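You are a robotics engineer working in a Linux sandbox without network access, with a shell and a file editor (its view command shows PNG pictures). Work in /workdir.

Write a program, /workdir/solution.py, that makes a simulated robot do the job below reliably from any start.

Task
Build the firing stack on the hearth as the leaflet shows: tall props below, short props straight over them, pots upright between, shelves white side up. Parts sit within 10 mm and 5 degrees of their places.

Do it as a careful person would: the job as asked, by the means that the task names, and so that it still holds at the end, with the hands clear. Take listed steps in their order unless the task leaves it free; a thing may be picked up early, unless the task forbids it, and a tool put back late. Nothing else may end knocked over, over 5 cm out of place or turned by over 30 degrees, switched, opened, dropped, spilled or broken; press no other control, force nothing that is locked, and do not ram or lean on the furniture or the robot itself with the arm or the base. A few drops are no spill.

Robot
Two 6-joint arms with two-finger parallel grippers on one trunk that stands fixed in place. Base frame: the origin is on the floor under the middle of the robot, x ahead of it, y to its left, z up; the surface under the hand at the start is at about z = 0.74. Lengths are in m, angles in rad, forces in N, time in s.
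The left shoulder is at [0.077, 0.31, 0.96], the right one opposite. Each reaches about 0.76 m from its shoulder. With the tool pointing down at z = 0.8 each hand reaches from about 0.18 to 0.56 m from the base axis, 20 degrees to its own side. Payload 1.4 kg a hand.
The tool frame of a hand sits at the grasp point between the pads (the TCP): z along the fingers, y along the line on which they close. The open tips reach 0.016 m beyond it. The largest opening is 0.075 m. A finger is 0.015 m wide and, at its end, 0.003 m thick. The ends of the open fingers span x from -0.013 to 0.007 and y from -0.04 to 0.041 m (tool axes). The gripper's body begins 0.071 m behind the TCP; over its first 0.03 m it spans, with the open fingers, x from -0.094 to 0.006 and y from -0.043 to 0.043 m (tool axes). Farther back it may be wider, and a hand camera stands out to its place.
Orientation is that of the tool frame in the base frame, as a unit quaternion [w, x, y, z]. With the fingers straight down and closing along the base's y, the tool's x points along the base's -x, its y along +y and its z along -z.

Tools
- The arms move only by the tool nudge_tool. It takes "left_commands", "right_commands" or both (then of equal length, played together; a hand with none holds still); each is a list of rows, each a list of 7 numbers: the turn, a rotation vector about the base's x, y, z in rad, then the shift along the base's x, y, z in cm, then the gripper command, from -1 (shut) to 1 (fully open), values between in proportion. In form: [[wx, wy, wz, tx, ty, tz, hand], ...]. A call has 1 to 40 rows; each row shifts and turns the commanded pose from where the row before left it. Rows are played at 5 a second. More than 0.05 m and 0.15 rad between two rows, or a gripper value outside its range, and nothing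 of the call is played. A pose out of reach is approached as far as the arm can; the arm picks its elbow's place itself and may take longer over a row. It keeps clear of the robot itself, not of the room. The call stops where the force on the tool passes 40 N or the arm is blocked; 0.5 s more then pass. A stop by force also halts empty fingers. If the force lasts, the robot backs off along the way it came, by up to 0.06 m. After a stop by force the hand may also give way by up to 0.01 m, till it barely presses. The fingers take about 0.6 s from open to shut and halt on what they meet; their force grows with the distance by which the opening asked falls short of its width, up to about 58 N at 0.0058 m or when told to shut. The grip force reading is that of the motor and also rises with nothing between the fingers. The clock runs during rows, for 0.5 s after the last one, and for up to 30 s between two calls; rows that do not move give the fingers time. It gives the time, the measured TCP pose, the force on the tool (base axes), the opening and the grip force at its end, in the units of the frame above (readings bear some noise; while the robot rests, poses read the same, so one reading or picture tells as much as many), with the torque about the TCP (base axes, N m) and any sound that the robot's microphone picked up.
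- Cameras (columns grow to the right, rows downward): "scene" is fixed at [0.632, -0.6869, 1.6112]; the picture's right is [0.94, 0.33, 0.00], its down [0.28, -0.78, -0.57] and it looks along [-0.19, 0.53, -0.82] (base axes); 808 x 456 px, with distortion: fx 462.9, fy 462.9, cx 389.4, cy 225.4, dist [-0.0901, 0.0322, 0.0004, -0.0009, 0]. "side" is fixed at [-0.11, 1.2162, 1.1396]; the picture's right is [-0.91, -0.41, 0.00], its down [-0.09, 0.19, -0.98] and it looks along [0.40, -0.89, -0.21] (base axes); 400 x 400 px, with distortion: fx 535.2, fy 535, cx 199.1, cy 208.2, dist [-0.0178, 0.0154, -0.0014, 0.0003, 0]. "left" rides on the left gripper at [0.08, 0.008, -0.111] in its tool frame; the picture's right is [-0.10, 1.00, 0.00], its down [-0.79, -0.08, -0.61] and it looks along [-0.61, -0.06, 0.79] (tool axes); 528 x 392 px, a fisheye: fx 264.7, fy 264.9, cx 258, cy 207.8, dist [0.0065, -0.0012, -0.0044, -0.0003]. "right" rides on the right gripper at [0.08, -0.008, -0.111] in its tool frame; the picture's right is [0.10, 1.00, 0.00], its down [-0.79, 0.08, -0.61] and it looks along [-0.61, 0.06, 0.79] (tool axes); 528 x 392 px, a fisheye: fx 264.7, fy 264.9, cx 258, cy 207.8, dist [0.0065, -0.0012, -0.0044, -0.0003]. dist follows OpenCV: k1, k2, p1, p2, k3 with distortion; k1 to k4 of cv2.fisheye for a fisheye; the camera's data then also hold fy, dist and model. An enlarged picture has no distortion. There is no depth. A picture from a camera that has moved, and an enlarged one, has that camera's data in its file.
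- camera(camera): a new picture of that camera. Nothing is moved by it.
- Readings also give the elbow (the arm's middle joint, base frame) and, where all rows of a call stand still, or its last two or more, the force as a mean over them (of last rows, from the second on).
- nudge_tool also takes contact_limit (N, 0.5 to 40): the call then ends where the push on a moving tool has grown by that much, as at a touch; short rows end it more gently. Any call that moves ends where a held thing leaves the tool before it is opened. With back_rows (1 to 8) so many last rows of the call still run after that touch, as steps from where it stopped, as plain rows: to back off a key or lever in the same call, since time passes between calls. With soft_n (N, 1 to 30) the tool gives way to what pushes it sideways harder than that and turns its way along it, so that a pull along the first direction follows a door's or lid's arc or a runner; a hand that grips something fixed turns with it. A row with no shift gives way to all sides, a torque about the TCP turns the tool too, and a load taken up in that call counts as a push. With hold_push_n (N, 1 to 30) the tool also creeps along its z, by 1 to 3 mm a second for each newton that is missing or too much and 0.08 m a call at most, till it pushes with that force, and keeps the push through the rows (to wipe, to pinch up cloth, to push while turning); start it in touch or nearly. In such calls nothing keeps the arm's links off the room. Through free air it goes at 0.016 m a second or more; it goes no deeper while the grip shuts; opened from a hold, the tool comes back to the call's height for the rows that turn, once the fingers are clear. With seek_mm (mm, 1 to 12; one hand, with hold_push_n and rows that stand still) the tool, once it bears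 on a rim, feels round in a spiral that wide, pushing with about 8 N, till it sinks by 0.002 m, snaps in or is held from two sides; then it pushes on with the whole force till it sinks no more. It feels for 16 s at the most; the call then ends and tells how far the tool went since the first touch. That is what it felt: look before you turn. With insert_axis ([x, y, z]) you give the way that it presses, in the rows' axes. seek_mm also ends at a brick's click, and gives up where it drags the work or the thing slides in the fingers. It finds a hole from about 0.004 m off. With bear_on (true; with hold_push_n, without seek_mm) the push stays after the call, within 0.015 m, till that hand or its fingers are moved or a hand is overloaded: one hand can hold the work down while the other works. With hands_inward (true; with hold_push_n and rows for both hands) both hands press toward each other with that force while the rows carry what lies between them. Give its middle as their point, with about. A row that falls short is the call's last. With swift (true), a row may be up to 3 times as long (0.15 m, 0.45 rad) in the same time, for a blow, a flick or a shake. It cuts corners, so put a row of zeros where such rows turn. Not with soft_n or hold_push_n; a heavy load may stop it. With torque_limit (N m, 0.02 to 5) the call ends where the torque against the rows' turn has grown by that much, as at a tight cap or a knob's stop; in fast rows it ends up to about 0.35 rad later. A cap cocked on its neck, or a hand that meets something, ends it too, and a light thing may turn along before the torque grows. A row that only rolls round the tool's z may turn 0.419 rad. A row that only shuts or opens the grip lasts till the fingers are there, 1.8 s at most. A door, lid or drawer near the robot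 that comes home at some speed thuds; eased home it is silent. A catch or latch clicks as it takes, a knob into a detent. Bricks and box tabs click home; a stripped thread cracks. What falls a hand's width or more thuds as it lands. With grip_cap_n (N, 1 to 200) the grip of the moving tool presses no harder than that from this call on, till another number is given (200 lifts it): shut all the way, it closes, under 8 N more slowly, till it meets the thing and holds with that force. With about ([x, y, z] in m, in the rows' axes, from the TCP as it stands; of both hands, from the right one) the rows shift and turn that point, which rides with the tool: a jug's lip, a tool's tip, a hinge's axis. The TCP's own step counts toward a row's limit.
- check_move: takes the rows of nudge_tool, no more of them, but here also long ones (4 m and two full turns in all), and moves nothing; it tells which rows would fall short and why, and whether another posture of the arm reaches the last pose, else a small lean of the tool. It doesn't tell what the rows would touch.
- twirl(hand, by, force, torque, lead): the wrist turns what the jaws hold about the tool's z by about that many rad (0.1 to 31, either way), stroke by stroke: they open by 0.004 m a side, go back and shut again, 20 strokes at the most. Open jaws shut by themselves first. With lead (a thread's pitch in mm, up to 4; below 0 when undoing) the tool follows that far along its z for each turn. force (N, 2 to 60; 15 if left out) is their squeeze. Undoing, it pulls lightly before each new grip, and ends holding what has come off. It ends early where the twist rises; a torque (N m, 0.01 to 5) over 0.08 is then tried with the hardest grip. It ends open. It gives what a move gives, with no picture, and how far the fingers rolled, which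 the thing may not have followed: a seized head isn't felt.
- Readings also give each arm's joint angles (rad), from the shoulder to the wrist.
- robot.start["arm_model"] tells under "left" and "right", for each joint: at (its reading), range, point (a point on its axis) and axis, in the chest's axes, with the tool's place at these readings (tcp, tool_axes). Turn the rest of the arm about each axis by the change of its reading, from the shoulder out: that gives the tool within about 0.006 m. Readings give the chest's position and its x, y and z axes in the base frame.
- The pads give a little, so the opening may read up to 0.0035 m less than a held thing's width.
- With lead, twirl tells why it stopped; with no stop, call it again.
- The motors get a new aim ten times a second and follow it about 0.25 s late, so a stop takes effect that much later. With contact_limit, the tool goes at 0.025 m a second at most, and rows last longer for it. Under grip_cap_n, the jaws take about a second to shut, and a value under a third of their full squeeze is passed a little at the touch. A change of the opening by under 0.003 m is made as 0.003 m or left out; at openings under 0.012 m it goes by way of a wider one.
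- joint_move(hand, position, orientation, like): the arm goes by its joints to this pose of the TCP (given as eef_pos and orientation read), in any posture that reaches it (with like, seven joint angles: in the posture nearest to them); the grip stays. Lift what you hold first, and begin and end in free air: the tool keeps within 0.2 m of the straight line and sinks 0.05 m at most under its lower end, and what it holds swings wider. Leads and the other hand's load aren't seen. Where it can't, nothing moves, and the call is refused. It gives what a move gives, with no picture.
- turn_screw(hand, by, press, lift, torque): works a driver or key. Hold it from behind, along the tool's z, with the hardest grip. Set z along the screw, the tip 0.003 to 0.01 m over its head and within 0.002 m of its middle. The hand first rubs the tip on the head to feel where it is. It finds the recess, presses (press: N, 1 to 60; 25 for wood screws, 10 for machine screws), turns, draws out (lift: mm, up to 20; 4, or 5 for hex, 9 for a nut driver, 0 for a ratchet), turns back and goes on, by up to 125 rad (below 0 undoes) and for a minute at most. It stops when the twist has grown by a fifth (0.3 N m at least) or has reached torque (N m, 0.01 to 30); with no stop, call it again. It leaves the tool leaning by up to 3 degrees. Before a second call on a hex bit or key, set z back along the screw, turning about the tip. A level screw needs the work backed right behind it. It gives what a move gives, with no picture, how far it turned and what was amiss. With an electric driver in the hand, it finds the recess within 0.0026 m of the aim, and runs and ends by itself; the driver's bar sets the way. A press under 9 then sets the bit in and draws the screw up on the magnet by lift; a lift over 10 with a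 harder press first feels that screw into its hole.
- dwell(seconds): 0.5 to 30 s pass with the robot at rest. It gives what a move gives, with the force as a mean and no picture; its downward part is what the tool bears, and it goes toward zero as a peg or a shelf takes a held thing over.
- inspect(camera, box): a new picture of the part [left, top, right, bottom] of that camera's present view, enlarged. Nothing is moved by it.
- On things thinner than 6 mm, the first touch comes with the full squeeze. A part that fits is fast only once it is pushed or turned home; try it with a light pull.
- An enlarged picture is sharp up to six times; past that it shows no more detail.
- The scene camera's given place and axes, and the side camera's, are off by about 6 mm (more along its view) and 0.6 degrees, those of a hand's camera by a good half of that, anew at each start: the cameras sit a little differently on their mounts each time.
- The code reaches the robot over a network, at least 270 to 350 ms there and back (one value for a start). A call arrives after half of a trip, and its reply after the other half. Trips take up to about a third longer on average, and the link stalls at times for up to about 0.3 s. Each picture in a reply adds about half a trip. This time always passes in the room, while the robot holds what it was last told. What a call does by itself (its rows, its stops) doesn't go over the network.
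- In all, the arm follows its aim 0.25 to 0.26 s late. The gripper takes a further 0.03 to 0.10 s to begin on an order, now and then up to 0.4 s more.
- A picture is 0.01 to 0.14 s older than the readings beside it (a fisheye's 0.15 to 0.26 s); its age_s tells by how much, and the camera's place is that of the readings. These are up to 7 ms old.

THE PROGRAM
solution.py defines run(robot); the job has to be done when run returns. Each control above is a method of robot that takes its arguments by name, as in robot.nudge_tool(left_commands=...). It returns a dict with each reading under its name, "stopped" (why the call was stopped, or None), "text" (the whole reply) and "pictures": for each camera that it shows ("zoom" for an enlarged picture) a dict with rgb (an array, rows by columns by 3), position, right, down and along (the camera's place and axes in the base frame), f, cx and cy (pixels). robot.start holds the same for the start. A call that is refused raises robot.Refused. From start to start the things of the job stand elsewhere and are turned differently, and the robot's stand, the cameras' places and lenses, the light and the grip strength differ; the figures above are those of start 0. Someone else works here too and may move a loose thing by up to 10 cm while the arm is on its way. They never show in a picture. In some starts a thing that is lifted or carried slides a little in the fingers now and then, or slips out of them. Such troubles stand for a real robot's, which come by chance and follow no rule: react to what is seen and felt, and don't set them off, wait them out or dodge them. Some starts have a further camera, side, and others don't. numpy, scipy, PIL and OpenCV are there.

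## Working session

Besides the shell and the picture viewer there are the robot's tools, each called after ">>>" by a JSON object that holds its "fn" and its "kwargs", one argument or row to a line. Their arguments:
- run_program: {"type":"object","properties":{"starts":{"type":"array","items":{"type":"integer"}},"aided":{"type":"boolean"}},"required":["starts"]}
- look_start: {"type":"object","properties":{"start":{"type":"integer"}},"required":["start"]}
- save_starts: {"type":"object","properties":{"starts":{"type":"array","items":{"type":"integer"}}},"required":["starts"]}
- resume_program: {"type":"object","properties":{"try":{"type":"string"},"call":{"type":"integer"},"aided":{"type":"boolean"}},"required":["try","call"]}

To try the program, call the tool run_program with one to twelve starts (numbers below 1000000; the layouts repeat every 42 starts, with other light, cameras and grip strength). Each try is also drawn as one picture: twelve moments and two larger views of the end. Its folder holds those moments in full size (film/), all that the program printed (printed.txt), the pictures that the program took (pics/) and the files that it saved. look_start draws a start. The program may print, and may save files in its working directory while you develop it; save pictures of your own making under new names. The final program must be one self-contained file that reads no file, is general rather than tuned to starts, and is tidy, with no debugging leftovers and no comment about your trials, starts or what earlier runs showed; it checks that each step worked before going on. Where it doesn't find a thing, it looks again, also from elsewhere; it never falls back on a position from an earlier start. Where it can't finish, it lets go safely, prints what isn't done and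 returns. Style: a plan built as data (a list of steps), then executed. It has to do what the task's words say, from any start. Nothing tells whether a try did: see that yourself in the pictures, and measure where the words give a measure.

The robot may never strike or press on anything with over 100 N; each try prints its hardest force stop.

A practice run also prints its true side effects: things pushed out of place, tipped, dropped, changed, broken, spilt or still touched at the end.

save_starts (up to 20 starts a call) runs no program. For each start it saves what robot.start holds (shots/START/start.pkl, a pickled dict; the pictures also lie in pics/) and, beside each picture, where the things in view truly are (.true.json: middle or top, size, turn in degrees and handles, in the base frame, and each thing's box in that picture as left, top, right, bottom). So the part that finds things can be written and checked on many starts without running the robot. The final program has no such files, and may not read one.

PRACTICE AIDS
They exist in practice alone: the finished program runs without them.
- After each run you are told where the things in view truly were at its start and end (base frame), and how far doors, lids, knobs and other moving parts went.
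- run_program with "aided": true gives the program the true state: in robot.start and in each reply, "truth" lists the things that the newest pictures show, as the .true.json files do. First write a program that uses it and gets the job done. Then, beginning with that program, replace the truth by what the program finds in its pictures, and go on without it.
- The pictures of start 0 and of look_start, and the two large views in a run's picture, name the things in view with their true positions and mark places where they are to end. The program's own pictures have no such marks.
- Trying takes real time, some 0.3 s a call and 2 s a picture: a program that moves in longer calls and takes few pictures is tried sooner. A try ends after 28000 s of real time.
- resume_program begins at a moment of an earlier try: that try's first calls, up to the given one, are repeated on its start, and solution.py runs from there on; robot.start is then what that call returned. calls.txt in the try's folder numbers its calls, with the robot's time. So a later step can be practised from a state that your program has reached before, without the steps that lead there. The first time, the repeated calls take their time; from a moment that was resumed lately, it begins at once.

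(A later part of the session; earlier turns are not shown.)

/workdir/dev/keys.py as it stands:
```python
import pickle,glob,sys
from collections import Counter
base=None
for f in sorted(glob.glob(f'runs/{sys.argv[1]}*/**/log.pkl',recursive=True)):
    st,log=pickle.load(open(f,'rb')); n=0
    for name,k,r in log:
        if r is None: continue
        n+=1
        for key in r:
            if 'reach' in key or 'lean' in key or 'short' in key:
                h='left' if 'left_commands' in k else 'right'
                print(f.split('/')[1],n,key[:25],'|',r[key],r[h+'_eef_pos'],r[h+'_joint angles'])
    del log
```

```bash
cd /workdir; python3 dev/sum.py 026 | grep -v "FOUND cpu [0-9]*$\|SEARCH\|GAUGE" | uniq -c | cut -c6-200; python3 dev/keys.py 026 | cut -c1-300; grep -h "^TAKE.*pitch \(5[3-9]\|6\)" $(find runs/026* -name log.txt) | cut -c1-100
```

```text
 1 == 026_start52
 1      DONE beaker off [ 2.   3.3  0.  -0.   0.  -0. ]
 1   > FORGET bowl [475.7 346.1 756. ] err[1.9 0.4 0. ] tilt 0.0/0
 1   > set a bowl at 60 degrees, 85 mm over the hearth: the bowl is not seen where it should be
 1   > FOUND cpu 79 ('bowl', [475.0, 346.0, 756.0], 'err[ 1.1 -0.1  0. ] tilt 0.0/0', '')
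 1   > FORGET bowl [638.5 484.5 756. ] err[0.7 0.4 0. ] tilt 0.0/0
 1   > set a bowl at 60 degrees, 85 mm over the hearth: the bowl is not seen where it should be
 1   > FOUND cpu 98 ('bowl', [639.0, 483.0, 756.0], 'err[ 1.7 -0.8  0. ] tilt 0.0/0', '')
 1   > FORGET bowl [475.1 345.7 756. ] err[1.3 0.  0. ] tilt 0.0/0
 1   > set a bowl at 60 degrees, 85 mm over the hearth: the bowl is not seen where it should be
 1   > FOUND cpu 116 ('bowl', [475.0, 345.0, 756.0], 'err[ 1.3 -0.3  0. ] tilt 0.0/0', '')
 1      bowl right load slid [-1.9  0.  -0.1  0.   0.1  0.1] err[-3.7  0.3  0.8] tilt 0.3/0
 1      DONE bowl off [ 3.7  1.1  0.  -0.   0.  -0. ]
 1   > FORGET bowl [475.4 345.7 756. ] err[ 1.6 -0.1  0. ] tilt 0.0/0
 1   > set a bowl at 180 degrees, 85 mm over the hearth: the bowl is not seen where it should be
 1   > FOUND cpu 139 ('bowl', [475.0, 345.0, 756.0], 'err[ 1.  -0.3  0. ] tilt 0.0/0', '')
 1   > FORGET bowl [475.  345.8 756. ] err[1.2 0.1 0. ] tilt 0.0/0
 1   > set a bowl at 180 degrees, 85 mm over the hearth: the bowl is not seen where it should be
 1   > FOUND cpu 155 ('bowl', [475.0, 346.0, 756.0], 'err[ 0.7 -0.2  0. ] tilt 0.0/0', '')
 1   > FORGET bowl [474.8 345.8 756. ] err[1.  0.1 0. ] tilt 0.0/0
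 1   > set a bowl at 180 degrees, 85 mm over the hearth: the bowl is not seen where it should be
 1   > FOUND cpu 170 ('bowl', [474.0, 345.0, 756.0], 'err[ 0.5 -0.2  0. ] tilt 0.0/0', '')
 1   > FORGET bowl [474.4 345.9 756. ] err[0.6 0.2 0. ] tilt 0.0/0
 1   > set a bowl at 180 degrees, 85 mm over the hearth: the bowl is not seen where it should be
 1   > FOUND cpu 186 ('bowl', [474.0, 345.0, 756.0], 'err[ 0.3 -0.5  0. ] tilt 0.0/0', '')
 1      DONE bowl off [ 4.4 -3.3  0.   0.   0.  -0. ]
 1    END calls 639 pics 187 filled 16 cpu 200 worst 5.5
 1 == 026_start62
 1   > set a beaker at 300 degrees, 0 mm over the hearth: the beaker is not in the right hand
 1   > FOUND cpu 61 ('beaker', [412.0, -281.0, 762.0], 'err[ 0.8 -0.   1.8] tilt 89.6/87', '')
 1    TAKE beaker right pitch 39/-52 tilt 90/0 cost 1.0 at [ 423.  -308.9  761.6] cpu 62
 1   > FORGET tall prop [543.6  52.2 817.5] err[-0.9  0.3  0.5] tilt 0.0/0
 1   > set a beaker at 180 degrees, 0 mm over the hearth: a tall prop is not where it was
 1    TAKE beaker right pitch 53/53 tilt 0/0 cost -0.5 -> bench [ 550.6 -309.7  740. ]
 1   > FOUND cpu 87 ('tall prop', [544.0, 52.0, 817.0], 'err[-0.6  0.2  0.5] tilt 0.0/0', '')
 1      short prop left load slid [ 2.7 -2.2 -1.   0.4  1.5 -0. ] err[ 3.7 -3.2 -1.2] tilt 1.2/1
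 1      short prop left load slid [-0.2  0.1 -0.   0.2  0.3  0. ] err[ 3.8 -2.3 -1.1] tilt 0.3/2
 1   > FORGET bowl [385.5 452.6 756. ] err[0.5 0.1 0. ] tilt 0.0/0
 1   > set a bowl at 60 degrees, 85 mm over the hearth: the bowl is not seen where it should be
 1   > FOUND cpu 123 ('bowl', [385.0, 452.0, 756.0], 'err[-0.4 -0.2  0. ] tilt 0.0/0', '')
 1      DONE bowl off [ 3.3  1.2  0.  -0.   0.  -0. ]
 1   > FORGET bowl [384.9 451.9 756. ] err[-0.1 -0.6  0. ] tilt 0.0/0
 1   > set a bowl at 180 degrees, 85 mm over the hearth: the bowl is not seen where it should be
 1   > FOUND cpu 143 ('bowl', [385.0, 452.0, 756.0], 'err[-0.4 -0.7  0. ] tilt 0.0/0', '')
 1   > FORGET bowl [384.4 451.5 756. ] err[-0.6 -0.9  0. ] tilt 0.0/0
 1   > set a bowl at 180 degrees, 85 mm over the hearth: the bowl is not seen where it should be
 1   > FOUND cpu 158 ('bowl', [385.0, 451.0, 756.0], 'err[-0.5 -1.4  0. ] tilt 0.0/0', '')
 1   > FORGET bowl [384.4 451.  756. ] err[-0.6 -1.5  0. ] tilt 0.0/0
 1   > set a bowl at 180 degrees, 85 mm over the hearth: the bowl is not seen where it should be
 1   > FOUND cpu 175 ('bowl', [384.0, 451.0, 756.0], 'err[-0.5 -1.1  0. ] tilt 0.0/0', '')
 1   > FORGET bowl [384.4 451.3 756. ] err[-0.6 -1.1  0. ] tilt 0.0/0
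 1   > set a bowl at 180 degrees, 85 mm over the hearth: the bowl is not seen where it should be
 1   > FOUND cpu 191 ('bowl', [384.0, 451.0, 756.0], 'err[-0.7 -1.1  0. ] tilt 0.0/0', '')
 1   > FORGET bowl [384.2 451.  756. ] err[-0.8 -1.4  0. ] tilt 0.0/0
 1   > set a bowl at 180 degrees, 85 mm over the hearth: the bowl is not seen where it should be
 1   > FOUND cpu 208 ('bowl', [384.0, 451.0, 756.0], 'err[-0.6 -1.2  0. ] tilt 0.0/0', '')
 1   > FORGET bowl [384.4 451.3 756. ] err[-0.6 -1.1  0. ] tilt 0.0/0
 1   > set a bowl at 180 degrees, 85 mm over the hearth: the bowl is not seen where it should be
 1   > FOUND cpu 225 ('bowl', [384.0, 452.0, 756.0], 'err[-0.6 -0.9  0. ] tilt 0.0/0', '')
 1   > FORGET bowl [384.3 451.3 756. ] err[-0.7 -1.2  0. ] tilt 0.0/0
 1   > set a bowl at 180 degrees, 85 mm over the hearth: the bowl is not seen where it should be
 1   > FOUND cpu 242 ('bowl', [385.0, 451.0, 756.0], 'err[-0.5 -1.3  0. ] tilt 0.0/0', '')
 1   > FORGET bowl [384.3 451.2 756. ] err[-0.7 -1.2  0. ] tilt 0.0/0
 1   > set a bowl at 180 degrees, 85 mm over the hearth: the bowl is not seen where it should be
 1   > FOUND cpu 260 ('bowl', [385.0, 451.0, 756.0], 'err[-0.4 -1.   0. ] tilt 0.0/0', '')
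 1   > FORGET bowl [384.4 451.3 756. ] err[-0.6 -1.1  0. ] tilt 0.0/0
 1   > set a bowl at 180 degrees, 85 mm over the hearth: the bowl is not seen where it should be
 1   > FOUND cpu 277 ('bowl', [384.0, 451.0, 756.0], 'err[-0.8 -1.4  0. ] tilt 0.0/0', '')
 1   > FORGET bowl [384.2 451.  756. ] err[-0.8 -1.5  0. ] tilt 0.0/0
 1   > set a bowl at 180 degrees, 85 mm over the hearth: the bowl is not seen where it should be
 1   > FOUND cpu 294 ('bowl', [384.0, 451.0, 756.0], 'err[-0.5 -1.4 -0. ] tilt 0.0/0', '')
 1   > FORGET bowl [384.2 451.  756. ] err[-0.8 -1.5 -0. ] tilt 0.0/0
 1   > set a bowl at 180 degrees, 85 mm over the hearth: the bowl is not seen where it should be
 1   > FOUND cpu 310 ('bowl', [385.0, 451.0, 756.0], 'err[-0.3 -1.4 -0. ] tilt 0.0/0', '')
 1   > FORGET bowl [384.6 451.1 756. ] err[-0.4 -1.3 -0. ] tilt 0.0/0
 1   > set a bowl at 180 degrees, 85 mm over the hearth: the bowl is not seen where it should be
 1   > Not done:
 1    END calls 650 pics 206 filled 12 cpu 311 worst 3.5
 1 == 026_start63
 1      bowl left load slid [-3.4  0.3 -2.3 -0.3  0.3 -0. ] err[-3.3  0.5  1. ] tilt 0.2/0
 1      DONE bowl off [ 3.6  1.8  0.  -0.   0.  -0. ]
 1   > FORGET bowl [495.4 449.9 756. ] err[ 0.3 -0.1  0. ] tilt 0.0/0
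 1   > set a bowl at 180 degrees, 85 mm over the hearth: the bowl is not seen where it should be
 1   > FOUND cpu 92 ('bowl', [496.0, 450.0, 756.0], 'err[0.5 0.4 0. ] tilt 0.0/0', '')
 1      DONE bowl off [ 3.  -1.9  0.   0.   0.  -0. ]
 1    END calls 560 pics 157 filled 16 cpu 107 worst 4.0
TAKE tall prop left pitch 53/53 tilt 0/0 cost -1.1 at [533.9 240.7 740. ] cpu 35
TAKE tall prop left pitch 53/53 tilt 0/0 cost -1.2 at [490.5 132.6 740. ] cpu 37
TAKE tall prop left pitch 53/53 tilt 0/0 cost -1.2 at [438.8 267.2 740. ] cpu 40
TAKE beaker right pitch 64/64 tilt 0/0 cost 2.1 at [ 666.6 -307.2  740. ] cpu 43
TAKE beaker right pitch 53/53 tilt 0/0 cost -0.9 at [ 530.1 -318.5  740. ] cpu 45
TAKE beaker right pitch 53/53 tilt 0/0 cost -0.8 at [ 690.6 -429.2  740. ] cpu 48
TAKE short prop left pitch 53/53 tilt 0/0 cost -1.1 at [427.2 163.7 740. ] cpu 56
TAKE short prop left pitch 53/53 tilt 0/0 cost -1.2 at [ 441.9 -108.7  740. ] cpu 58
TAKE short prop right pitch 53/53 tilt 0/0 cost -1.0 at [473.7   3.  740. ] cpu 61
TAKE bowl left pitch 53/53 tilt 0/0 cost -0.8 at [475.7 346.7 740. ] cpu 64
TAKE bowl left pitch 53/53 tilt 0/0 cost -0.9 at [638.4 484.2 740. ] cpu 79
TAKE bowl left pitch 53/53 tilt 0/0 cost -0.9 at [475.  345.4 740. ] cpu 99
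TAKE bowl left pitch 53/53 tilt 0/0 cost -0.9 at [638.8 484.  740. ] cpu 117
TAKE bowl right pitch 53/53 tilt 0/0 cost -0.8 at [ 475.  -429.4  740. ] cpu 120
TAKE bowl left pitch 53/53 tilt 0/0 cost -0.7 at [475.1 345.4 740. ] cpu 122
TAKE bowl left pitch 53/53 tilt 0/0 cost -0.7 at [474.8 345.4 740. ] cpu 140
TAKE bowl left pitch 53/53 tilt 0/0 cost -0.7 at [474.5 345.5 740. ] cpu 156
TAKE bowl left pitch 53/53 tilt 0/0 cost -0.7 at [474.3 345.5 740. ] cpu 170
TAKE bowl left pitch 53/53 tilt 0/0 cost -0.7 at [474.1 345.2 740. ] cpu 187
TAKE vase right pitch 56/56 tilt 0/0 cost 0.2 at [ 749.9 -176.5  740. ] cpu 196
TAKE tall prop left pitch 53/53 tilt 0/0 cost -1.1 at [380.6 114.9 740. ] cpu 34
TAKE tall prop right pitch 53/53 tilt 0/0 cost -1.2 at [326.6 153.1 740. ] cpu 37
TAKE tall prop left pitch 53/53 tilt 0/0 cost -1.2 at [401.  314.3 740. ] cpu 39
TAKE beaker left pitch 53/53 tilt 0/0 cost -0.9 at [ 378.6 -233.8  740. ] cpu 42
TAKE beaker right pitch 53/53 tilt 0/0 cost -0.9 at [ 485.6 -291.3  740. ] cpu 45
TAKE beaker right pitch 53/53 tilt 0/0 cost -0.8 at [ 761.5 -196.5  740. ] cpu 65
TAKE beaker right pitch 53/53 tilt 0/0 cost -0.5 at [ 340.6 -428.9  740. ] cpu 67
TAKE beaker right pitch 53/53 tilt 0/0 cost -0.8 at [ 552.5 -311.2  740. ] cpu 88
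TAKE short prop left pitch 53/53 tilt 0/0 cost -1.2 at [ 385.4 -131.9  740. ] cpu 97
TAKE short prop left pitch 53/53 tilt 0/0 cost -1.2 at [360.9 -54.6 740. ] cpu 99
TAKE short prop right pitch 53/53 tilt 0/0 cost -1.1 at [323.2 207.6 740. ] cpu 103
TAKE bowl left pitch 53/53 tilt 0/0 cost -1.0 at [385.1 453.1 740. ] cpu 106
TAKE bowl left pitch 53/53 tilt 0/0 cost -0.9 at [561.2 532.1 740. ] cpu 124
TAKE bowl right pitch 53/53 tilt 0/0 cost -0.9 at [ 641.5 -396.8  740. ] cpu 126
TAKE bowl left pitch 53/53 tilt 0/0 cost -0.7 at [384.6 452.2 740. ] cpu 129
TAKE bowl left pitch 53/53 tilt 0/0 cost -0.7 at [384.6 451.8 740. ] cpu 144
TAKE bowl left pitch 53/53 tilt 0/0 cost -0.7 at [384.5 451.1 740. ] cpu 159
TAKE bowl left pitch 53/53 tilt 0/0 cost -0.7 at [384.5 451.4 740. ] cpu 176
TAKE bowl left pitch 53/53 tilt 0/0 cost -0.7 at [384.3 451.3 740. ] cpu 191
TAKE bowl left pitch 53/53 tilt 0/0 cost -0.7 at [384.4 451.3 740. ] cpu 209
TAKE bowl left pitch 53/53 tilt 0/0 cost -0.7 at [384.4 451.6 740. ] cpu 226
TAKE bowl left pitch 53/53 tilt 0/0 cost -0.7 at [384.5 451.2 740. ] cpu 243
TAKE bowl left pitch 53/53 tilt 0/0 cost -0.7 at [384.6 451.4 740. ] cpu 261
TAKE bowl left pitch 53/53 tilt 0/0 cost -0.7 at [384.2 451.  740. ] cpu 277
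TAKE bowl left pitch 53/53 tilt 0/0 cost -0.7 at [384.5 451.1 740. ] cpu 295
TAKE bowl left pitch 53/53 tilt 0/0 cost -0.7 at [384.7 451.1 740. ] cpu 310
TAKE tall prop left pitch 53/53 tilt 0/0 cost -1.2 at [350.9  87.4 740. ] cpu 38
TAKE tall prop right pitch 53/53 tilt 0/0 cost -1.2 at [325.  192.8 740. ] cpu 41
TAKE tall prop left pitch 53/53 tilt 0/0 cost -1.1 at [394.6 272.6 740. ] cpu 43
TAKE beaker left pitch 53/53 tilt 0/0 cost -0.9 at [ 350.3 -260.7  740. ] cpu 46
TAKE beaker right pitch 53/53 tilt 0/0 cost -0.8 at [ 640.5 -235.2  740. ] cpu 49
TAKE beaker right pitch 53/53 tilt 0/0 cost -0.7 at [ 538.7 -443.9  740. ] cpu 52
TAKE short prop left pitch 53/53 tilt 0/0 cost -1.2 at [329.6 -17.5 740. ] cpu 60
TAKE short prop left pitch 53/53 tilt 0/0 cost -1.2 at [427.7 211.9 740. ] cpu 63
TAKE short prop right pitch 53/53 tilt 0/0 cost -1.2 at [383.8 -53.2 740. ] cpu 66
TAKE bowl left pitch 53/53 tilt 0/0 cost -0.9 at [667.5 375.  740. ] cpu 69
TAKE bowl right pitch 53/53 tilt 0/0 cost -0.5 at [ 740.6 -277.4  740. ] cpu 72
TAKE bowl left pitch 53/53 tilt 0/0 cost -0.6 at [495.6 450.3 740. ] cpu 75
TAKE bowl left pitch 53/53 tilt 0/0 cost -0.6 at [495.5 450.4 740. ] cpu 93
TAKE vase right pitch 53/53 tilt 0/0 cost -1.0 at [ 393.1 -372.2  740. ] cpu 104
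```

```bash
cd /workdir && ls && wc -l src/*.py && cat dev/build.sh && cat dev/dbg.py | head -120
```

```text
__pycache__
dev
pics
runs
shots
solution.py
src
src_v1
start0
   106 src/a_head.py
    92 src/b2_parts.py
    92 src/b_shapes.py
   319 src/c_see.py
    74 src/d_arm.py
   218 src/e_motion.py
   256 src/f_map.py
   333 src/g_plan.py
   463 src/h_job.py
  1953 total
#!/bin/bash
# usage: build.sh [extra files...]  -> solution.py
cd /workdir
cat $(python3 -c "
import glob,os
print(' '.join(sorted(glob.glob('src/*.py'),key=lambda f:os.path.basename(f).replace('_',' '))))") "$@" > solution.py
python3 -m py_compile solution.py && wc -l solution.py


# ======================================================================== development logging
import pickle, time, traceback, sys
np.set_printoptions(precision=1, suppress=True, linewidth=200)
_LOG = []; _run = run; _JOB = []; _T = [0.0, None]; _S = {}; _CFG = dict(drop=0.0, most=3, rows=(5, 9), far=0.52, keep=True, kinds=None, upto=0, twist=0, far_first=True)
_KIND={'tall kiln prop':'tall prop','short kiln prop':'short prop','raw blue beaker':'beaker','raw pink bowl':'bowl','kiln shelf':'shelf','raw green vase':'vase','cone pack':'cone pack'}
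_U = np.r_[[1e3] * 3, [1 / DEG] * 3]
import builtins
def print(*a, **k):
    builtins.print(*a, **k)
    e = sys.exc_info()[1]
    if e is not None and not isinstance(e, (Trouble, Hopeless)): builtins.print('CRASH', traceback.format_exc().replace('\n', '\n!'))
class _Spy:
    def __init__(s, r): s.r = r; s.start = r.start; s.Refused = r.Refused; s.n = 0; s.pics = 0; s.drops = 0; s.rng = np.random.default_rng(int(abs(r.start['left_eef_pos'][0]) * 1e4) + _CFG.get('seed', 0))
    def __getattr__(s, name):
        f = getattr(s.r, name)
        def g(**k):
            fake = False
            if name == 'nudge_tool' and _S.pop('carry', None) and s.drops < _CFG['most'] and s.rng.random() < _CFG['drop']:
                key = list(k)[0]; R = np.array(k[key]); a = _JOB[0].arms[key[0] == 'r']; n = s.rng.integers(*_CFG['rows'])
                if a.held and n + 3 < len(R) and norm((a.tool[:3, 3] - shoulder_of(a.hand))[:2]) > _CFG['far'] and tilt_of(a.tool @ a.in_hand) < .3 and (_CFG['kinds'] is None or a.held.kind in _CFG['kinds']):
                    R = np.vstack([R[:n + 2], np.zeros((4, 7))]); R[n:, 6] = min(1, 2 * (a.width + .008) / FULL_OPENING - 1); R[-2:, 6] = -1; k = {key: R.tolist()}; fake = True; s.drops += 1; print('FORCED DROP row', n)
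            r = f(**k); s.n += 1; _T[0] = r.get('time', 0)
            if fake: r['stopped'] = 'the held thing left the tool'
            if name in ('camera', 'inspect'): _T[1] = r.get('truth'); s.pics += 1
            _LOG.append((name, k, r))
            if name == 'nudge_tool' and _JOB:
                h = 'left' if 'left_commands' in k else 'right'; a = _JOB[0].arms[h == 'right']; R = np.array(k[h + '_commands']); j = joints_from(r, h)
                T = a.tool_at(j)
                print(f"   #{s.n} t{_T[0]:.0f} {h[0]} {_S.get('m')} n{len(R)} cmd", R[:, 3:6].sum(0) * 10, 'did', difference(T, a.tool)[:3] * 1e3, 'at', T[:3, 3] * 1e3, 'lag', difference(a.tool_at(a.aim + a.sag(j)) if a.in_hand is not None or not a.held else T, T)[:3] * 1e3, 'F', np.array(r[h + '_contact_force']), f"w{r[h+'_width']*1e3:.1f} g{r[h+'_finger_force']}", r['stopped'] or '', *[l for l in r['text'].split('\n') if 'ound' in l or 'hud' in l])
            return r
        return g
def _wrap(cls, name, after=None, before=None):
    f = getattr(cls, name)
    def g(*a, **k):
        if before: before(*a, **k)
        r = f(*a, **k)
        if after: after(r, *a, **k)
        return r
    setattr(cls, name, g)
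def _true(t):
    c = [o for o in (_T[1] or []) if _KIND.get(o['name']) == t.kind]
    if not c: return ''
    H = _JOB[0].bench.hearth.position; G = np.array([round(H[0] / .05 + .2) * .05 - .01, round(H[1] / .05) * .05, TABLE]); m = carry(inverse(_JOB[0].bench.hearth.pose), [t.middle])[0] + G
    o = min(c, key=lambda o: norm(np.array(o['centre']) - m)); return f"err{(m - o['centre']) * 1e3} tilt {tilt_of(t.pose) / DEG:.1f}/{o['tilt']}" + (f" yaw {(yaw_of(t.pose) - yaw_of(_JOB[0].bench.hearth.pose))/DEG:.0f}/{o['yaw']}" if t.kind == 'cone pack' else '')
def _reg0(b, v, a): _S['p'] = v.pose; _S['th'] = list(b.things)
def _reg(s, b, v, a):
    _S['s'] = s; _S['v'] = v
    _LOG.append(('view', dict(pose=v.pose, things=[(t.kind, t.pose) for t in b.things], missed=[(t.kind, t.pose) for t in b.missed], held=a.held and (a.held.kind, a.held.pose), hand=a.hand, mount=a.mount, width=a.width), None))
    low = [(t.kind, c) for (_, t), c in s.items() if c[0] > 20 and c[1] < .4 * c[0]]
    print(f"   look{len([1 for e in _LOG if e[0] == 'view']) - 1} {a.hand[0]}", tally(s, _S['th']), 'corr', difference(v.pose @ inverse(a.mount), _S['p'] @ inverse(a.mount)) * _U, 'LOW' if low else '', *low)
_wrap(Bench, 'register', _reg, _reg0)
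_wrap(Bench, 'forget', None, lambda b, p: print('FORGET', p.kind, p.middle * 1e3, _true(p)))
_wrap(Job, '__init__', lambda r, j, *a: _JOB.append(j))
def _found(r, b, views, manners=1, near=None):
    if manners > 1: _LOG.append(('discover', dict(n=len(views)), None))
    if r or manners > 1: print('   found' if manners == 1 else f'FOUND cpu {time.process_time():.0f}', *[(t.kind, (t.middle * 1e3).round().tolist(), _true(t), tally(fit(views, b.things, [Thing(t.kind, t.pose)], [2])[0], b.things).tolist() if 0 else '') for t in r])
_wrap(Bench, 'discover', _found)
_wrap(Job, 'survey', lambda r, j: print('SURVEY lacking', j.bench.lacking(), 'hearth', j.bench.hearth.position * 1e3, f'{yaw_of(j.bench.hearth.pose) / DEG:.1f}', 'leaflet', [((t.position - j.bench.hearth.position) * 1e3, round(yaw_of(t.pose) / DEG)) for t in j.bench.of_kind('leaflet')], 'mounts', *[np.median(a.mounts, 0)[:3] * 1e3 for a in j.arms]))
_wrap(Job, 'search', None, lambda j: j.bench.lacking() and print('SEARCH', j.bench.lacking(), f'cpu {time.process_time():.0f}'))
_wrap(Job, 'confirm', lambda r, j, a, p: print('   confirm', p.kind, tally(_S['s'], [p]), 'rel', (p.position - j.bench.hearth.position) * 1e3, _true(p)))
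def _load(r, j, a):
    print('   load slid', r * _U, _true(a.held)); _LOG.append(('zoom', dict(in_hand=_S['ih']), None))
_wrap(Job, 'check_load', _load, lambda j, a: _S.update(ih=a.in_hand))
_pit = lambda T: (180 - tilt_of(T) / DEG) * np.sign(1e-9 - T[2, 0])
_wrap(Job, 'take', None, lambda j, t: print(f"TAKE {t.part.kind} {t.arm.hand} pitch {_pit(t.part.pose @ t.hold):.0f}/{_pit(t.end @ t.grasp.pose):.0f} tilt {tilt_of(t.part.pose) / DEG:.0f}/{tilt_of(t.end) / DEG:.0f} cost {t.cost:.1f} at", t.part.position * 1e3, f'cpu {time.process_time():.0f}'))
def _put0(j, a, end): print('PUT', end[:3, 3] * 1e3); _S['part'] = a.held; _S['carry'] = True
_wrap(Job, 'put', lambda r, j, a, end: print(f"DONE {_S['part'].kind} off", difference(_S['part'].pose, end) * _U), _put0)
for _m in ('follow', 'settle', 'lower', 'relax', 'open', 'shut'): _wrap(Arm, _m, lambda r, *a, **k: _S.update(m='glide'), lambda *a, _m=_m, **k: _S.update(m=_m))
_wrap(Arm, 'straighten', lambda r, a: print('GAUGE', a.hand, 'before', _JOB[0].bench.hearth.position * 1e3, f'{yaw_of(_JOB[0].bench.hearth.pose) / DEG:.1f}', 'after', (r @ _JOB[0].bench.hearth.pose)[:3, 3] * 1e3, f'{yaw_of(r @ _JOB[0].bench.hearth.pose) / DEG:.1f}', 'offsets', a.errors[:6] / DEG))
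def _twist(r, b, v, a):
    if r and _CFG.get('twist'):
        M = upright(b.hearth.position + (0.01, 0.02, 0), _CFG['twist'] * DEG) @ frame(-b.hearth.position); b.hearth.pose = M @ b.hearth.pose; v.pose = M @ v.pose
_wrap(Bench, 'find_hearth', _twist)
if _CFG.get('far_first'):
    for _k in FAR_TIPS:
        for _g in GRASPS[_k][-5:]: _g.cost -= 4.5
if _CFG.get('upto'):
    _bp = build_plan
    def build_plan(job): return _bp(job)[:_CFG['upto']]
def run(robot):
    spy = _Spy(robot); out = sys.stdout; sys.stdout = open('log.txt', 'w', buffering=1)
    try: _run(spy)
    except Exception: traceback.print_exc(file=sys.stdout)
    for e in _LOG:
        if e[2]: e[2].pop('text', None)
    if _CFG['keep']: pickle.dump((robot.start, _LOG), open('log.pkl', 'wb'))
    end = ('END calls', spy.n, 'pics', spy.pics, 'filled', sum(_JOB[0].occupant(p) is not None for p in STACK), f'cpu {time.process_time():.0f}')
    print(*end); sys.stdout.close(); sys.stdout = out; print(*end)
```

```bash
cd /workdir && cat src/h_job.py
```

```text
# ----------------------------------------------------------------------------------------- the job

@dataclass(frozen=True)
class Place:
    """A place in the stack: the kind that goes there, its bearing on the circle, and the height of its foot."""
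    kind: str
    bearing: float | None   # degrees from the ring at the back; None for the middle
    level: float            # above the hearth's top

    def pose(self, hearth):
        spot = polar(0 if self.bearing is None else CIRCLE, (self.bearing or 0) * DEG, HEARTH_HEIGHT + self.level)
        return hearth.pose @ frame(spot)

    def __str__(self):
        where = "in the middle" if self.bearing is None else f"at {self.bearing} degrees"
        return f"a {self.kind} {where}, {self.level / MM:.0f} mm over the hearth"


def firing_stack():
    """The leaflet's places in its order; within a layer, those at the back come first."""
    places, level = [], 0.0
    for prop, ware in (("tall prop", "beaker"), ("short prop", "bowl")):
        places += [Place(prop, bearing, level) for bearing in (0, 120, 240)]
        places += [Place(ware, bearing, level) for bearing in (60, 300, 180)]
        level += SHAPES[prop].height
        places.append(Place("shelf", None, level))
        level += SHAPES["shelf"].height
    return places + [Place("cone pack", 90, level), Place("vase", 270, level)]


STACK = firing_stack()
IN_PLACE, SQUARE = 6.5 * MM, 4 * DEG    # the task's 10 mm and 5 degrees, less what the measuring may be off by
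SQUEEZE = {"shelf": 45, "tall prop": 25, "short prop": 25, "cone pack": 15, "beaker": 12, "bowl": 12, "vase": 12}
# Points to look at on each arm's side, from the hearth's middle, with the heading from which to do so.
SURVEY = ((-0.03, 0.02, 0), (0.1, 0.1, 0.6), (-0.14, 0.2, -0.3), (0.15, 0.3, 0), (0.05, 0.45, 0), (-0.1, 0.48, 0),
          (-0.18, 0.36, 0))


class Job:
    def __init__(self, robot):
        self.arms = [Arm(robot, hand) for hand in HANDS]
        self.bench = Bench()
        self.last_arm = self.arms[0]
        self.dice = np.random.default_rng(0)        # so that no search looks from the same places twice

    # ---- the state of the stack

    def occupant(self, place):
        for part in self.bench.of_kind(place.kind):
            miss = difference(part.pose, place.pose(self.bench.hearth))
            if part.stands and norm(miss[:3]) < IN_PLACE and (is_round(part.kind) or abs(miss[5]) < SQUARE):
                return part
        return None

    def top_level(self):
        return max((place.level for place in STACK if self.occupant(place)), default=0.0)

    def is_filled(self, place):
        return place.level < self.top_level() or self.occupant(place) is not None

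    def over_hearth(self, part):
        return norm(part.middle[:2] - self.bench.hearth.position[:2]) < self.bench.hearth.shape.radius

    def loose(self, kind=None):
        """The parts that are neither in their places nor built over."""
        placed, top = [self.occupant(place) for place in STACK], TABLE + HEARTH_HEIGHT + self.top_level()
        return [part for part in self.bench.parts if kind in (None, part.kind) and part not in placed
                and not (self.over_hearth(part) and part.middle[2] < top)]

    # ---- getting about

    def surroundings(self, **options):
        return [Obstacles(self.bench, arm, **options) for arm in self.arms]

    def travel(self, arm, goal, opening=0.0):
        """Bring the tool to a pose, or as near above it as is clear; the other arm makes way first."""
        for other in self.arms:
            if other is not arm:
                self.park(other)
        self.last_arm = arm
        arm.follow(Obstacles(self.bench, arm).route(goal, arm.width if arm.held else max(arm.opening, opening)))

    def park(self, arm):
        rest = resting(arm.hand)
        if np.abs(arm.joints - rest).max() > 0.1:
            arm.follow(Obstacles(self.bench, arm).route(arm.tool_at(rest), arm.opening))

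    # ---- looking

    def look(self, arm):
        """Take a picture where the arm is, and check the map against it."""
        view, missed = arm.view(), len(self.bench.missed)
        support = self.bench.register(view, arm)
        if len(self.bench.missed) > missed:
            raise Trouble(f"a {self.bench.missed[-1].kind} is not where it was")
        return view, support

    def confirm(self, arm, part):
        if not borne_out(self.look(arm)[1], [part], 0.45):
            self.bench.forget(part)
            raise Trouble(f"the {part.kind} is not seen where it should be")

    def view_of(self, arm, point, heading=0.0, pitch=12 * DEG, distance=0.33):
        """Go and take a picture of a point from about that side, slant and distance."""
        bearing = np.arctan2(*(point - shoulder_of(arm.hand))[1::-1]) + self.dice.normal(0, 0.1)
        choices = np.array(list(itertools.product(np.arange(-1.2, 1.21, 0.2), np.arange(0, 0.8, 0.12),
                                                  (0.25, 0.29, 0.33, 0.38, 0.46))))
        axes = tool_axes(bearing + choices[:, 0], choices[:, 1])
        sight_lines = choices[:, 2:] * (axes @ unit(np.array([-0.25, 0, 1])))
        poses = frame(point - sight_lines - axes @ arm.mount[:3, 3], axes)
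        joints = arm.joints_for(poses)
        cost = np.square((choices - (heading, pitch, distance)) / (0.5, 0.3, 0.07)).sum(1)
        gaps = Obstacles(self.bench, arm).gap(joints, FULL_OPENING, TABLE + 0.09)
        cost[(room(joints) < 0.06) | (gaps < 0.035)] = np.inf
        if np.isinf(cost.min()):
            return None
        self.travel(arm, poses[cost.argmin()])
        return arm.view()

    def views_round(self, arm, point, headings, distance=0.27):
        """Pictures of the topmost surface at a point from several sides, fitted to the map."""
        views, point = [], np.r_[point[:2], self.bench.floor_at(point[None])]
        for heading in headings:
            view = self.view_of(arm, point, heading, self.dice.uniform(0, 0.4), distance)
            if view:
                self.bench.register(view, arm)
                views.append(view)
        return views

    def search(self):
        """Look for the lacking parts, in any stance: first round where they were last, then all over the bench."""
        bench = self.bench
        points = [part.middle for part in bench.missed[:3]]
        tour = lattice((-0.09, 0.13), (-0.5, 0.5), 0.2) + bench.hearth.position
        for point in points + sorted(tour, key=lambda spot: norm(spot - points[0]) if points else spot[1]):
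            if not bench.lacking():
                break
            arm = self.last_arm if abs(point[1]) < 0.08 else self.arms[int(point[1] < 0)]
            views = self.views_round(arm, point, (-0.9, 0, 0.9))
            for first in views if len(views) > 1 else ():
                bench.discover([first] + [view for view in views if view is not first], LEANING, point)
        bench.missed = []

    # ---- choosing

    def handiest(self, place):
        """The loose part to use for this place, with regard to the other open places of its layer."""
        parts = self.loose(place.kind)
        places = [place] + [other for other in STACK if (other.kind, other.level) == (place.kind, place.level)
                            and other != place and not self.is_filled(other)][:len(parts) - 1]
        takes = [Handlings(self.surroundings(but=[part]), place.kind, part.pose, True).least for part in parts]
        leaves = [Handlings(self.surroundings(), place.kind, p.pose(self.bench.hearth), False).least for p in places]
        costs = np.array([[min((take + leave).min(), take.min() + leave.min() + DETOUR) for leave in leaves]
                          for take in takes])
        costs[:, 1:] = np.minimum(costs[:, 1:], 20)
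        orders = itertools.permutations(range(len(parts)), len(places))
        return parts[min(orders, key=lambda order: costs[order, range(len(places))].sum())[0]]

    def setting_aside(self, part, later=None):
        """The best transfer of a part to a free spot on the bench, from which it can later go to its place."""
        now, transfer = self.surroundings(but=[part]), None
        if not is_upset(part):
            place = min((place for place in STACK if place.kind == part.kind), key=self.is_filled)
            leave = Handlings(self.surroundings(but=self.loose()), part.kind, place.pose(self.bench.hearth), False)
            transfer = stopover(self.bench, part, leave, now, later or now)
        if not (transfer or part.stands or part.kind == "shelf"):
            transfer = righting(self.bench, part, now)
        return transfer

    def unblocking(self, part):
        """A transfer that takes away a neighbour which keeps the fingers from this part, if there is one."""
        grasps = (TURNING_GRASPS if is_upset(part) else GRASPS)[part.kind]
        nearest = sorted(self.loose(), key=lambda other: norm(other.middle - part.middle))
        for count in range(1, min(len(nearest), 5) + 1):
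            take = Handlings(self.surroundings(but=nearest[:count]), part.kind, part.pose, True, grasps)
            if np.isfinite(take.least.min()):
                return self.setting_aside(nearest[count - 1]) if count > 1 else None
        return None

    def transfer_for(self, part, place):
        """The next transfer for a part: straight to this place if it belongs there, else by way of the bench."""
        direct = None
        if part.kind == place.kind and not is_upset(part):
            around = self.surroundings(but=[part])
            take = Handlings(around, part.kind, part.pose, True)
            leave = Handlings(around, part.kind, place.pose(self.bench.hearth), False)
            direct = Transfer(part, take, leave)
            if direct.cost < take.least.min() + leave.least.min() + DETOUR:
                return direct
            direct.cost -= 1
        return cheapest([direct, self.setting_aside(part)]) or self.unblocking(part)

    def choose(self, place):
        """The transfer to make next for this place.  Parts that have fallen or stand on something come first."""
        if any(tilt_of(shelf.pose) > np.pi / 2 for shelf in self.loose("shelf")):
            raise Hopeless("a shelf has fallen white side down and cannot be turned over")
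        strays = [part for part in self.loose() if not part.stands or part.position[2] > TABLE + BATTEN + 5 * MM]
        for part in sorted(strays, key=lambda stray: -stray.middle[2]):
            transfer = self.transfer_for(part, place)
            if transfer:
                return transfer
        if any(self.over_hearth(part) for part in strays):
            raise Trouble("a stray part could not be taken off the stack")
        if not self.loose(place.kind):
            raise Hopeless(f"no further {place.kind} was found")
        part = self.handiest(place)
        transfer = self.transfer_for(part, place)
        if not transfer:
            self.bench.forget(part)
            raise Trouble(f"no way was found to grasp the {place.kind}")
        return transfer

    def hemmed_in(self):
        """A transfer that brings forward a part which the growing stack would put out of reach, if there is one."""
        for kind in list(dict.fromkeys(place.kind for place in STACK if not self.is_filled(place)))[1:]:
            index = max(i for i, place in enumerate(STACK) if place.kind == kind)
            top = TABLE + HEARTH_HEIGHT + max(place.level + SHAPES[place.kind].height for place in STACK[:index])
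            gone = [part for part in self.loose() if all(place.kind != part.kind for place in STACK[index:])]
            for part in self.loose(kind) if kind != "shelf" else ():
                later = self.surroundings(but=gone + [part], stack_top=top)
                now, then = (Handlings(around, kind, part.pose, True).least.min()
                             for around in (self.surroundings(but=[part]), later))
                if then > max(DETOUR, now + 1.5) and (transfer := self.setting_aside(part, later)):
                    return transfer
        return None

    # ---- taking and setting down

    def take(self, transfer):
        arm, part, hold = transfer.arm, transfer.part, transfer.hold
        self.travel(arm, part.pose @ hold, transfer.opening)
        arm.open(transfer.opening)
        part.cov = part.cov + part.leeway(1 * MM, 1 * DEG)
        self.confirm(arm, part)
        arm.settle(level_with(part.pose @ hold, arm.tool), 2.5 * MM, 0.02)
        clear = part.corners[:, 2].max() + 25 * MM
        if arm.tool[2, 3] > clear + 15 * MM:
            arm.glide(shifted(part.pose @ hold, (clear - (part.pose @ hold)[2, 3]) * UP), 0.012)
            self.confirm(arm, part)
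        arm.settle(level_with(part.pose @ hold, arm.tool), 1.5 * MM, 0.02)
        arm.lower(part.pose @ hold)
        self.look(arm)
        if norm(difference(part.pose @ hold, arm.tool)[:3]) > 7 * MM:
            arm.relax()
            arm.bumps.append(part.pose @ hold)
            self.bench.forget(part)
            raise Trouble(f"the fingers were held up on their way round the {part.kind}")
        arm.settle(part.pose @ hold, 1.5 * MM, 1 * MM)
        self.bench.things.remove(part)
        arm.in_hand = inverse(arm.tool) @ part.pose
        arm.shut(part, SQUEEZE[part.kind])
        if abs(arm.width + 2 * MM - transfer.grasp.width) > 5 * MM:
            width = arm.width
            self.bench.missed.append(part)
            arm.open(transfer.opening)
            raise Trouble(f"the fingers closed to {width / MM:.0f} mm on the {part.kind}")
        # The pads centre the part and square it up; only its place along them and its swing stay as they were met.
        met = difference(inverse(part.pose @ hold) @ arm.tool, np.eye(4)) * (1, 0, 1, 0, 1, 0)
        arm.in_hand = inverse(transfer.grasp.pose @ nudged(np.eye(4), met))

    def check_load(self, arm):
        """Look at the part in the hand and at what lies below it.  Returns how far it has slid and swung."""
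        view, _ = self.look(arm)
        before, tool = arm.held.pose, view.pose @ inverse(arm.mount)
        track_load(arm.enlarge(view, arm.held), self.bench.things, arm.held, tool)
        arm.in_hand = inverse(tool) @ arm.held.pose
        return difference(arm.held.pose, before)

    def put(self, arm, end):
        """Set the held part down in that pose, feeling for its support, and check that it stays there."""
        part, foot = arm.held, carry(end, arm.held.shape.corners)[:, 2].min()

        def tool_for(height, aside=0.0):
            tool = end @ inverse(arm.in_hand)
            return shifted(tool, height * UP + aside * np.cross(tool[:3, 1], UP))

        def watch_load():
            slide = self.check_load(arm)
            if norm(slide[:3]) > 5 * MM or norm(slide[3:]) > 5 * DEG:
                if np.isinf(Obstacles(self.bench, arm).strain(tool_for(0), arm.width + 8 * MM, foot, 0.03)):
                    raise Trouble(f"the {part.kind} has slid too far in the fingers to be set down there")

        self.travel(arm, tool_for(0))
        watch_load()
        if arm.tool[2, 3] < tool_for(10 * MM)[2, 3]:
            arm.glide(level_with(arm.tool, tool_for(12 * MM)))
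        arm.settle(level_with(tool_for(0), arm.tool), 2 * MM, 0.02)
        arm.glide(tool_for(12 * MM), 0.012)
        for aside in (0, 3 * MM, -3 * MM):
            watch_load()
            arm.settle(tool_for(12 * MM, aside), 1.2 * MM, 5 * MM)
            arm.lower(tool_for(-5 * MM if foot < TABLE + MM else 0, aside))
            arm.relax()
            height = arm.tool[2, 3] - tool_for(0)[2, 3]
            if height < (8 * MM if foot < TABLE + MM or aside < 0 else 3.6 * MM):
                break
            arm.glide(shifted(arm.tool, 14 * MM * UP))
        else:
            arm.bumps.append(tool_for(0))
            raise Trouble(f"something keeps the {part.kind} from going down")
        part.pose = level_with(frame((arm.tool @ arm.in_hand)[:3, 3], end[:3, :3]), end)
        part.cov = part.leeway(2 * MM, 3 * DEG)
        self.bench.things.append(part)
        arm.open(arm.width + FINGER_ROOM)
        arm.glide(shifted(arm.tool, np.clip(0.93 - foot, 0.04, 0.06) * UP))
        self.confirm(arm, part)

    def move(self, transfer):
        self.take(transfer)
        self.put(transfer.arm, transfer.end)

    def recover(self):
        """After any trouble: empty the hands, and find again what is missing from the map."""
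        for arm in self.arms:
            if arm.lost:
                part, arm.lost = arm.lost, None
                floor = min(self.bench.floor_at(part.middle[None])[0], part.position[2])
                part.pose = upright(np.r_[part.middle[:2], floor], yaw_of(part.pose))
                self.bench.missed.insert(0, part)
            if arm.held:
                self.put(arm, unloading(self.bench, arm))
        if self.bench.missed:
            self.search()

    def let_go(self):
        """Lower whatever is still held on to what lies below it, open the fingers and take the arms away."""
        for arm in self.arms:
            if arm.held:
                with suppress(Trouble):
                    lowest = carry(arm.tool @ arm.in_hand, arm.held.shape.corners)[:, 2].min()
                    arm.lower(shifted(arm.tool, (TABLE - lowest) * UP))
                    arm.relax()
                with suppress(Trouble):
                    arm.open(arm.width + FINGER_ROOM)
                    arm.glide(shifted(arm.tool, 0.08 * UP))
        with suppress(Trouble):
            self.clear()

    # ---- the steps

    def find_hearth(self):
        """Find the hearth.  One picture leaves its bearing in doubt; further ones from other sides settle it."""
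        for x, arm in itertools.product((0.46, 0.55, 0.38), self.arms):
            side = side_of(arm.hand)
            view = self.view_of(arm, np.array([x, 0.03 * side, TABLE]), 0.4 * side, distance=0.38)
            if view and self.bench.find_hearth(view, arm):
                arm.doubt = arm.doubt + spread(*ERROR_OF_NEW_MAP)
                self.bench.register(view, arm)
                self.views_round(arm, self.bench.hearth.position, (0.8, -0.8, 0), 0.35)
                self.bench.hearth.pose = arm.straighten() @ self.bench.hearth.pose
                return

    def find_leaflet(self):
        """Unless the survey has shown it, look for the leaflet behind the hearth, so as to keep clear of it."""
        for y, arm in itertools.product((0.05, 0.2), self.arms):
            if not self.bench.of_kind("leaflet"):
                point = self.bench.hearth.position + (0.2, y * side_of(arm.hand), 0)
                view = self.view_of(arm, point, pitch=35 * DEG, distance=0.42)
                if view and self.bench.register(view, arm):
                    self.bench.find_leaflet(view)

    def survey(self):
        """Find all the parts, and let both arms learn where they are."""
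        bench, views = self.bench, []
        for arm, (x, y, heading) in itertools.product(self.arms, SURVEY):
            side = side_of(arm.hand)
            view = self.view_of(arm, bench.hearth.position + (x, side * y, 0), side * heading)
            if view:
                arm.measure_fingers(view)
                if bench.register(view, arm):
                    views.insert(0, view)
                    if not bench.of_kind("leaflet"):
                        bench.find_leaflet(view)
                    bench.discover(views)
        if not views:
            raise Trouble("no picture could be matched to the hearth")
        bench.adjust(views)
        for first in views:
            bench.discover([first] + [view for view in views if view is not first])
        bench.missed = []
        self.search()
        bench.battens = [shelf.position for shelf in bench.of_kind("shelf")]

    def make_room(self):
        for _ in range(4):
            transfer = self.hemmed_in()
            if not transfer:
                break
            self.move(transfer)

    def fill(self, place):
        for _ in range(3):
            if not self.is_filled(place) and not self.loose(place.kind):
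                self.search()
        if not self.is_filled(place):
            self.move(self.choose(place))

    def inspect(self):
        """Look over the stack from two sides; a part of its top layer that is not plainly seen is sought anew."""
        layer = [self.occupant(place) for place in STACK if place.level == self.top_level() and self.occupant(place)]
        views = self.views_round(self.last_arm, self.bench.hearth.position, (-0.7, 0.7))
        for part in layer:
            pose = part.pose
            if not any(borne_out(fit([view], self.bench.things, [part], [2])[0], [part], 0.45)
                       for view in views if part in self.bench.things):
                self.bench.forget(part)
            part.pose = pose

    def clear(self):
        for arm in self.arms:
            self.park(arm)


@dataclass
class Step:
    name: str
    do: Callable
    holds: Callable = lambda: True      # whether what the step is to bring about is the case
    attempts: int = 0


MOST_ATTEMPTS = 12


def build_plan(job):
    plan = [Step("find the hearth", job.find_hearth, lambda: job.bench.hearth is not None),
            Step("find the parts", job.survey),
            Step("find the leaflet", job.find_leaflet)]
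    for kind, layer in itertools.groupby(STACK, key=lambda place: place.kind):
        if kind == "shelf":
            plan.append(Step("look over what the shelf is to cover", job.inspect))
        plan.append(Step("bring forward what the stack would hem in", job.make_room))
        plan += [Step(f"set {place}", partial(job.fill, place), partial(job.is_filled, place)) for place in layer]
    return plan + [Step("look over the finished stack", job.inspect), Step("take the hands clear", job.clear)]


def execute(plan, job):
    """Work through the plan, going back to any step that no longer holds.  Returns the steps that are not done."""
    index = 0
    while index < len(plan) and plan[index].attempts < MOST_ATTEMPTS:
        plan[index].attempts += 1
        try:
            job.recover()
            index = next((i for i in range(index) if not plan[i].holds()), index)
            plan[index].do()
            index += plan[index].holds()
        except Exception as trouble:
            print(f"{plan[index].name}: {trouble}")
            if isinstance(trouble, Hopeless):
                break
    return plan[index:]


def run(robot):
    job = Job(robot)
    left = execute(build_plan(job), job)
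    if left:
        job.let_go()
        print("Not done:", *(step.name for step in left), sep="\n  ")
    else:
        print("The firing stack is built.")
```

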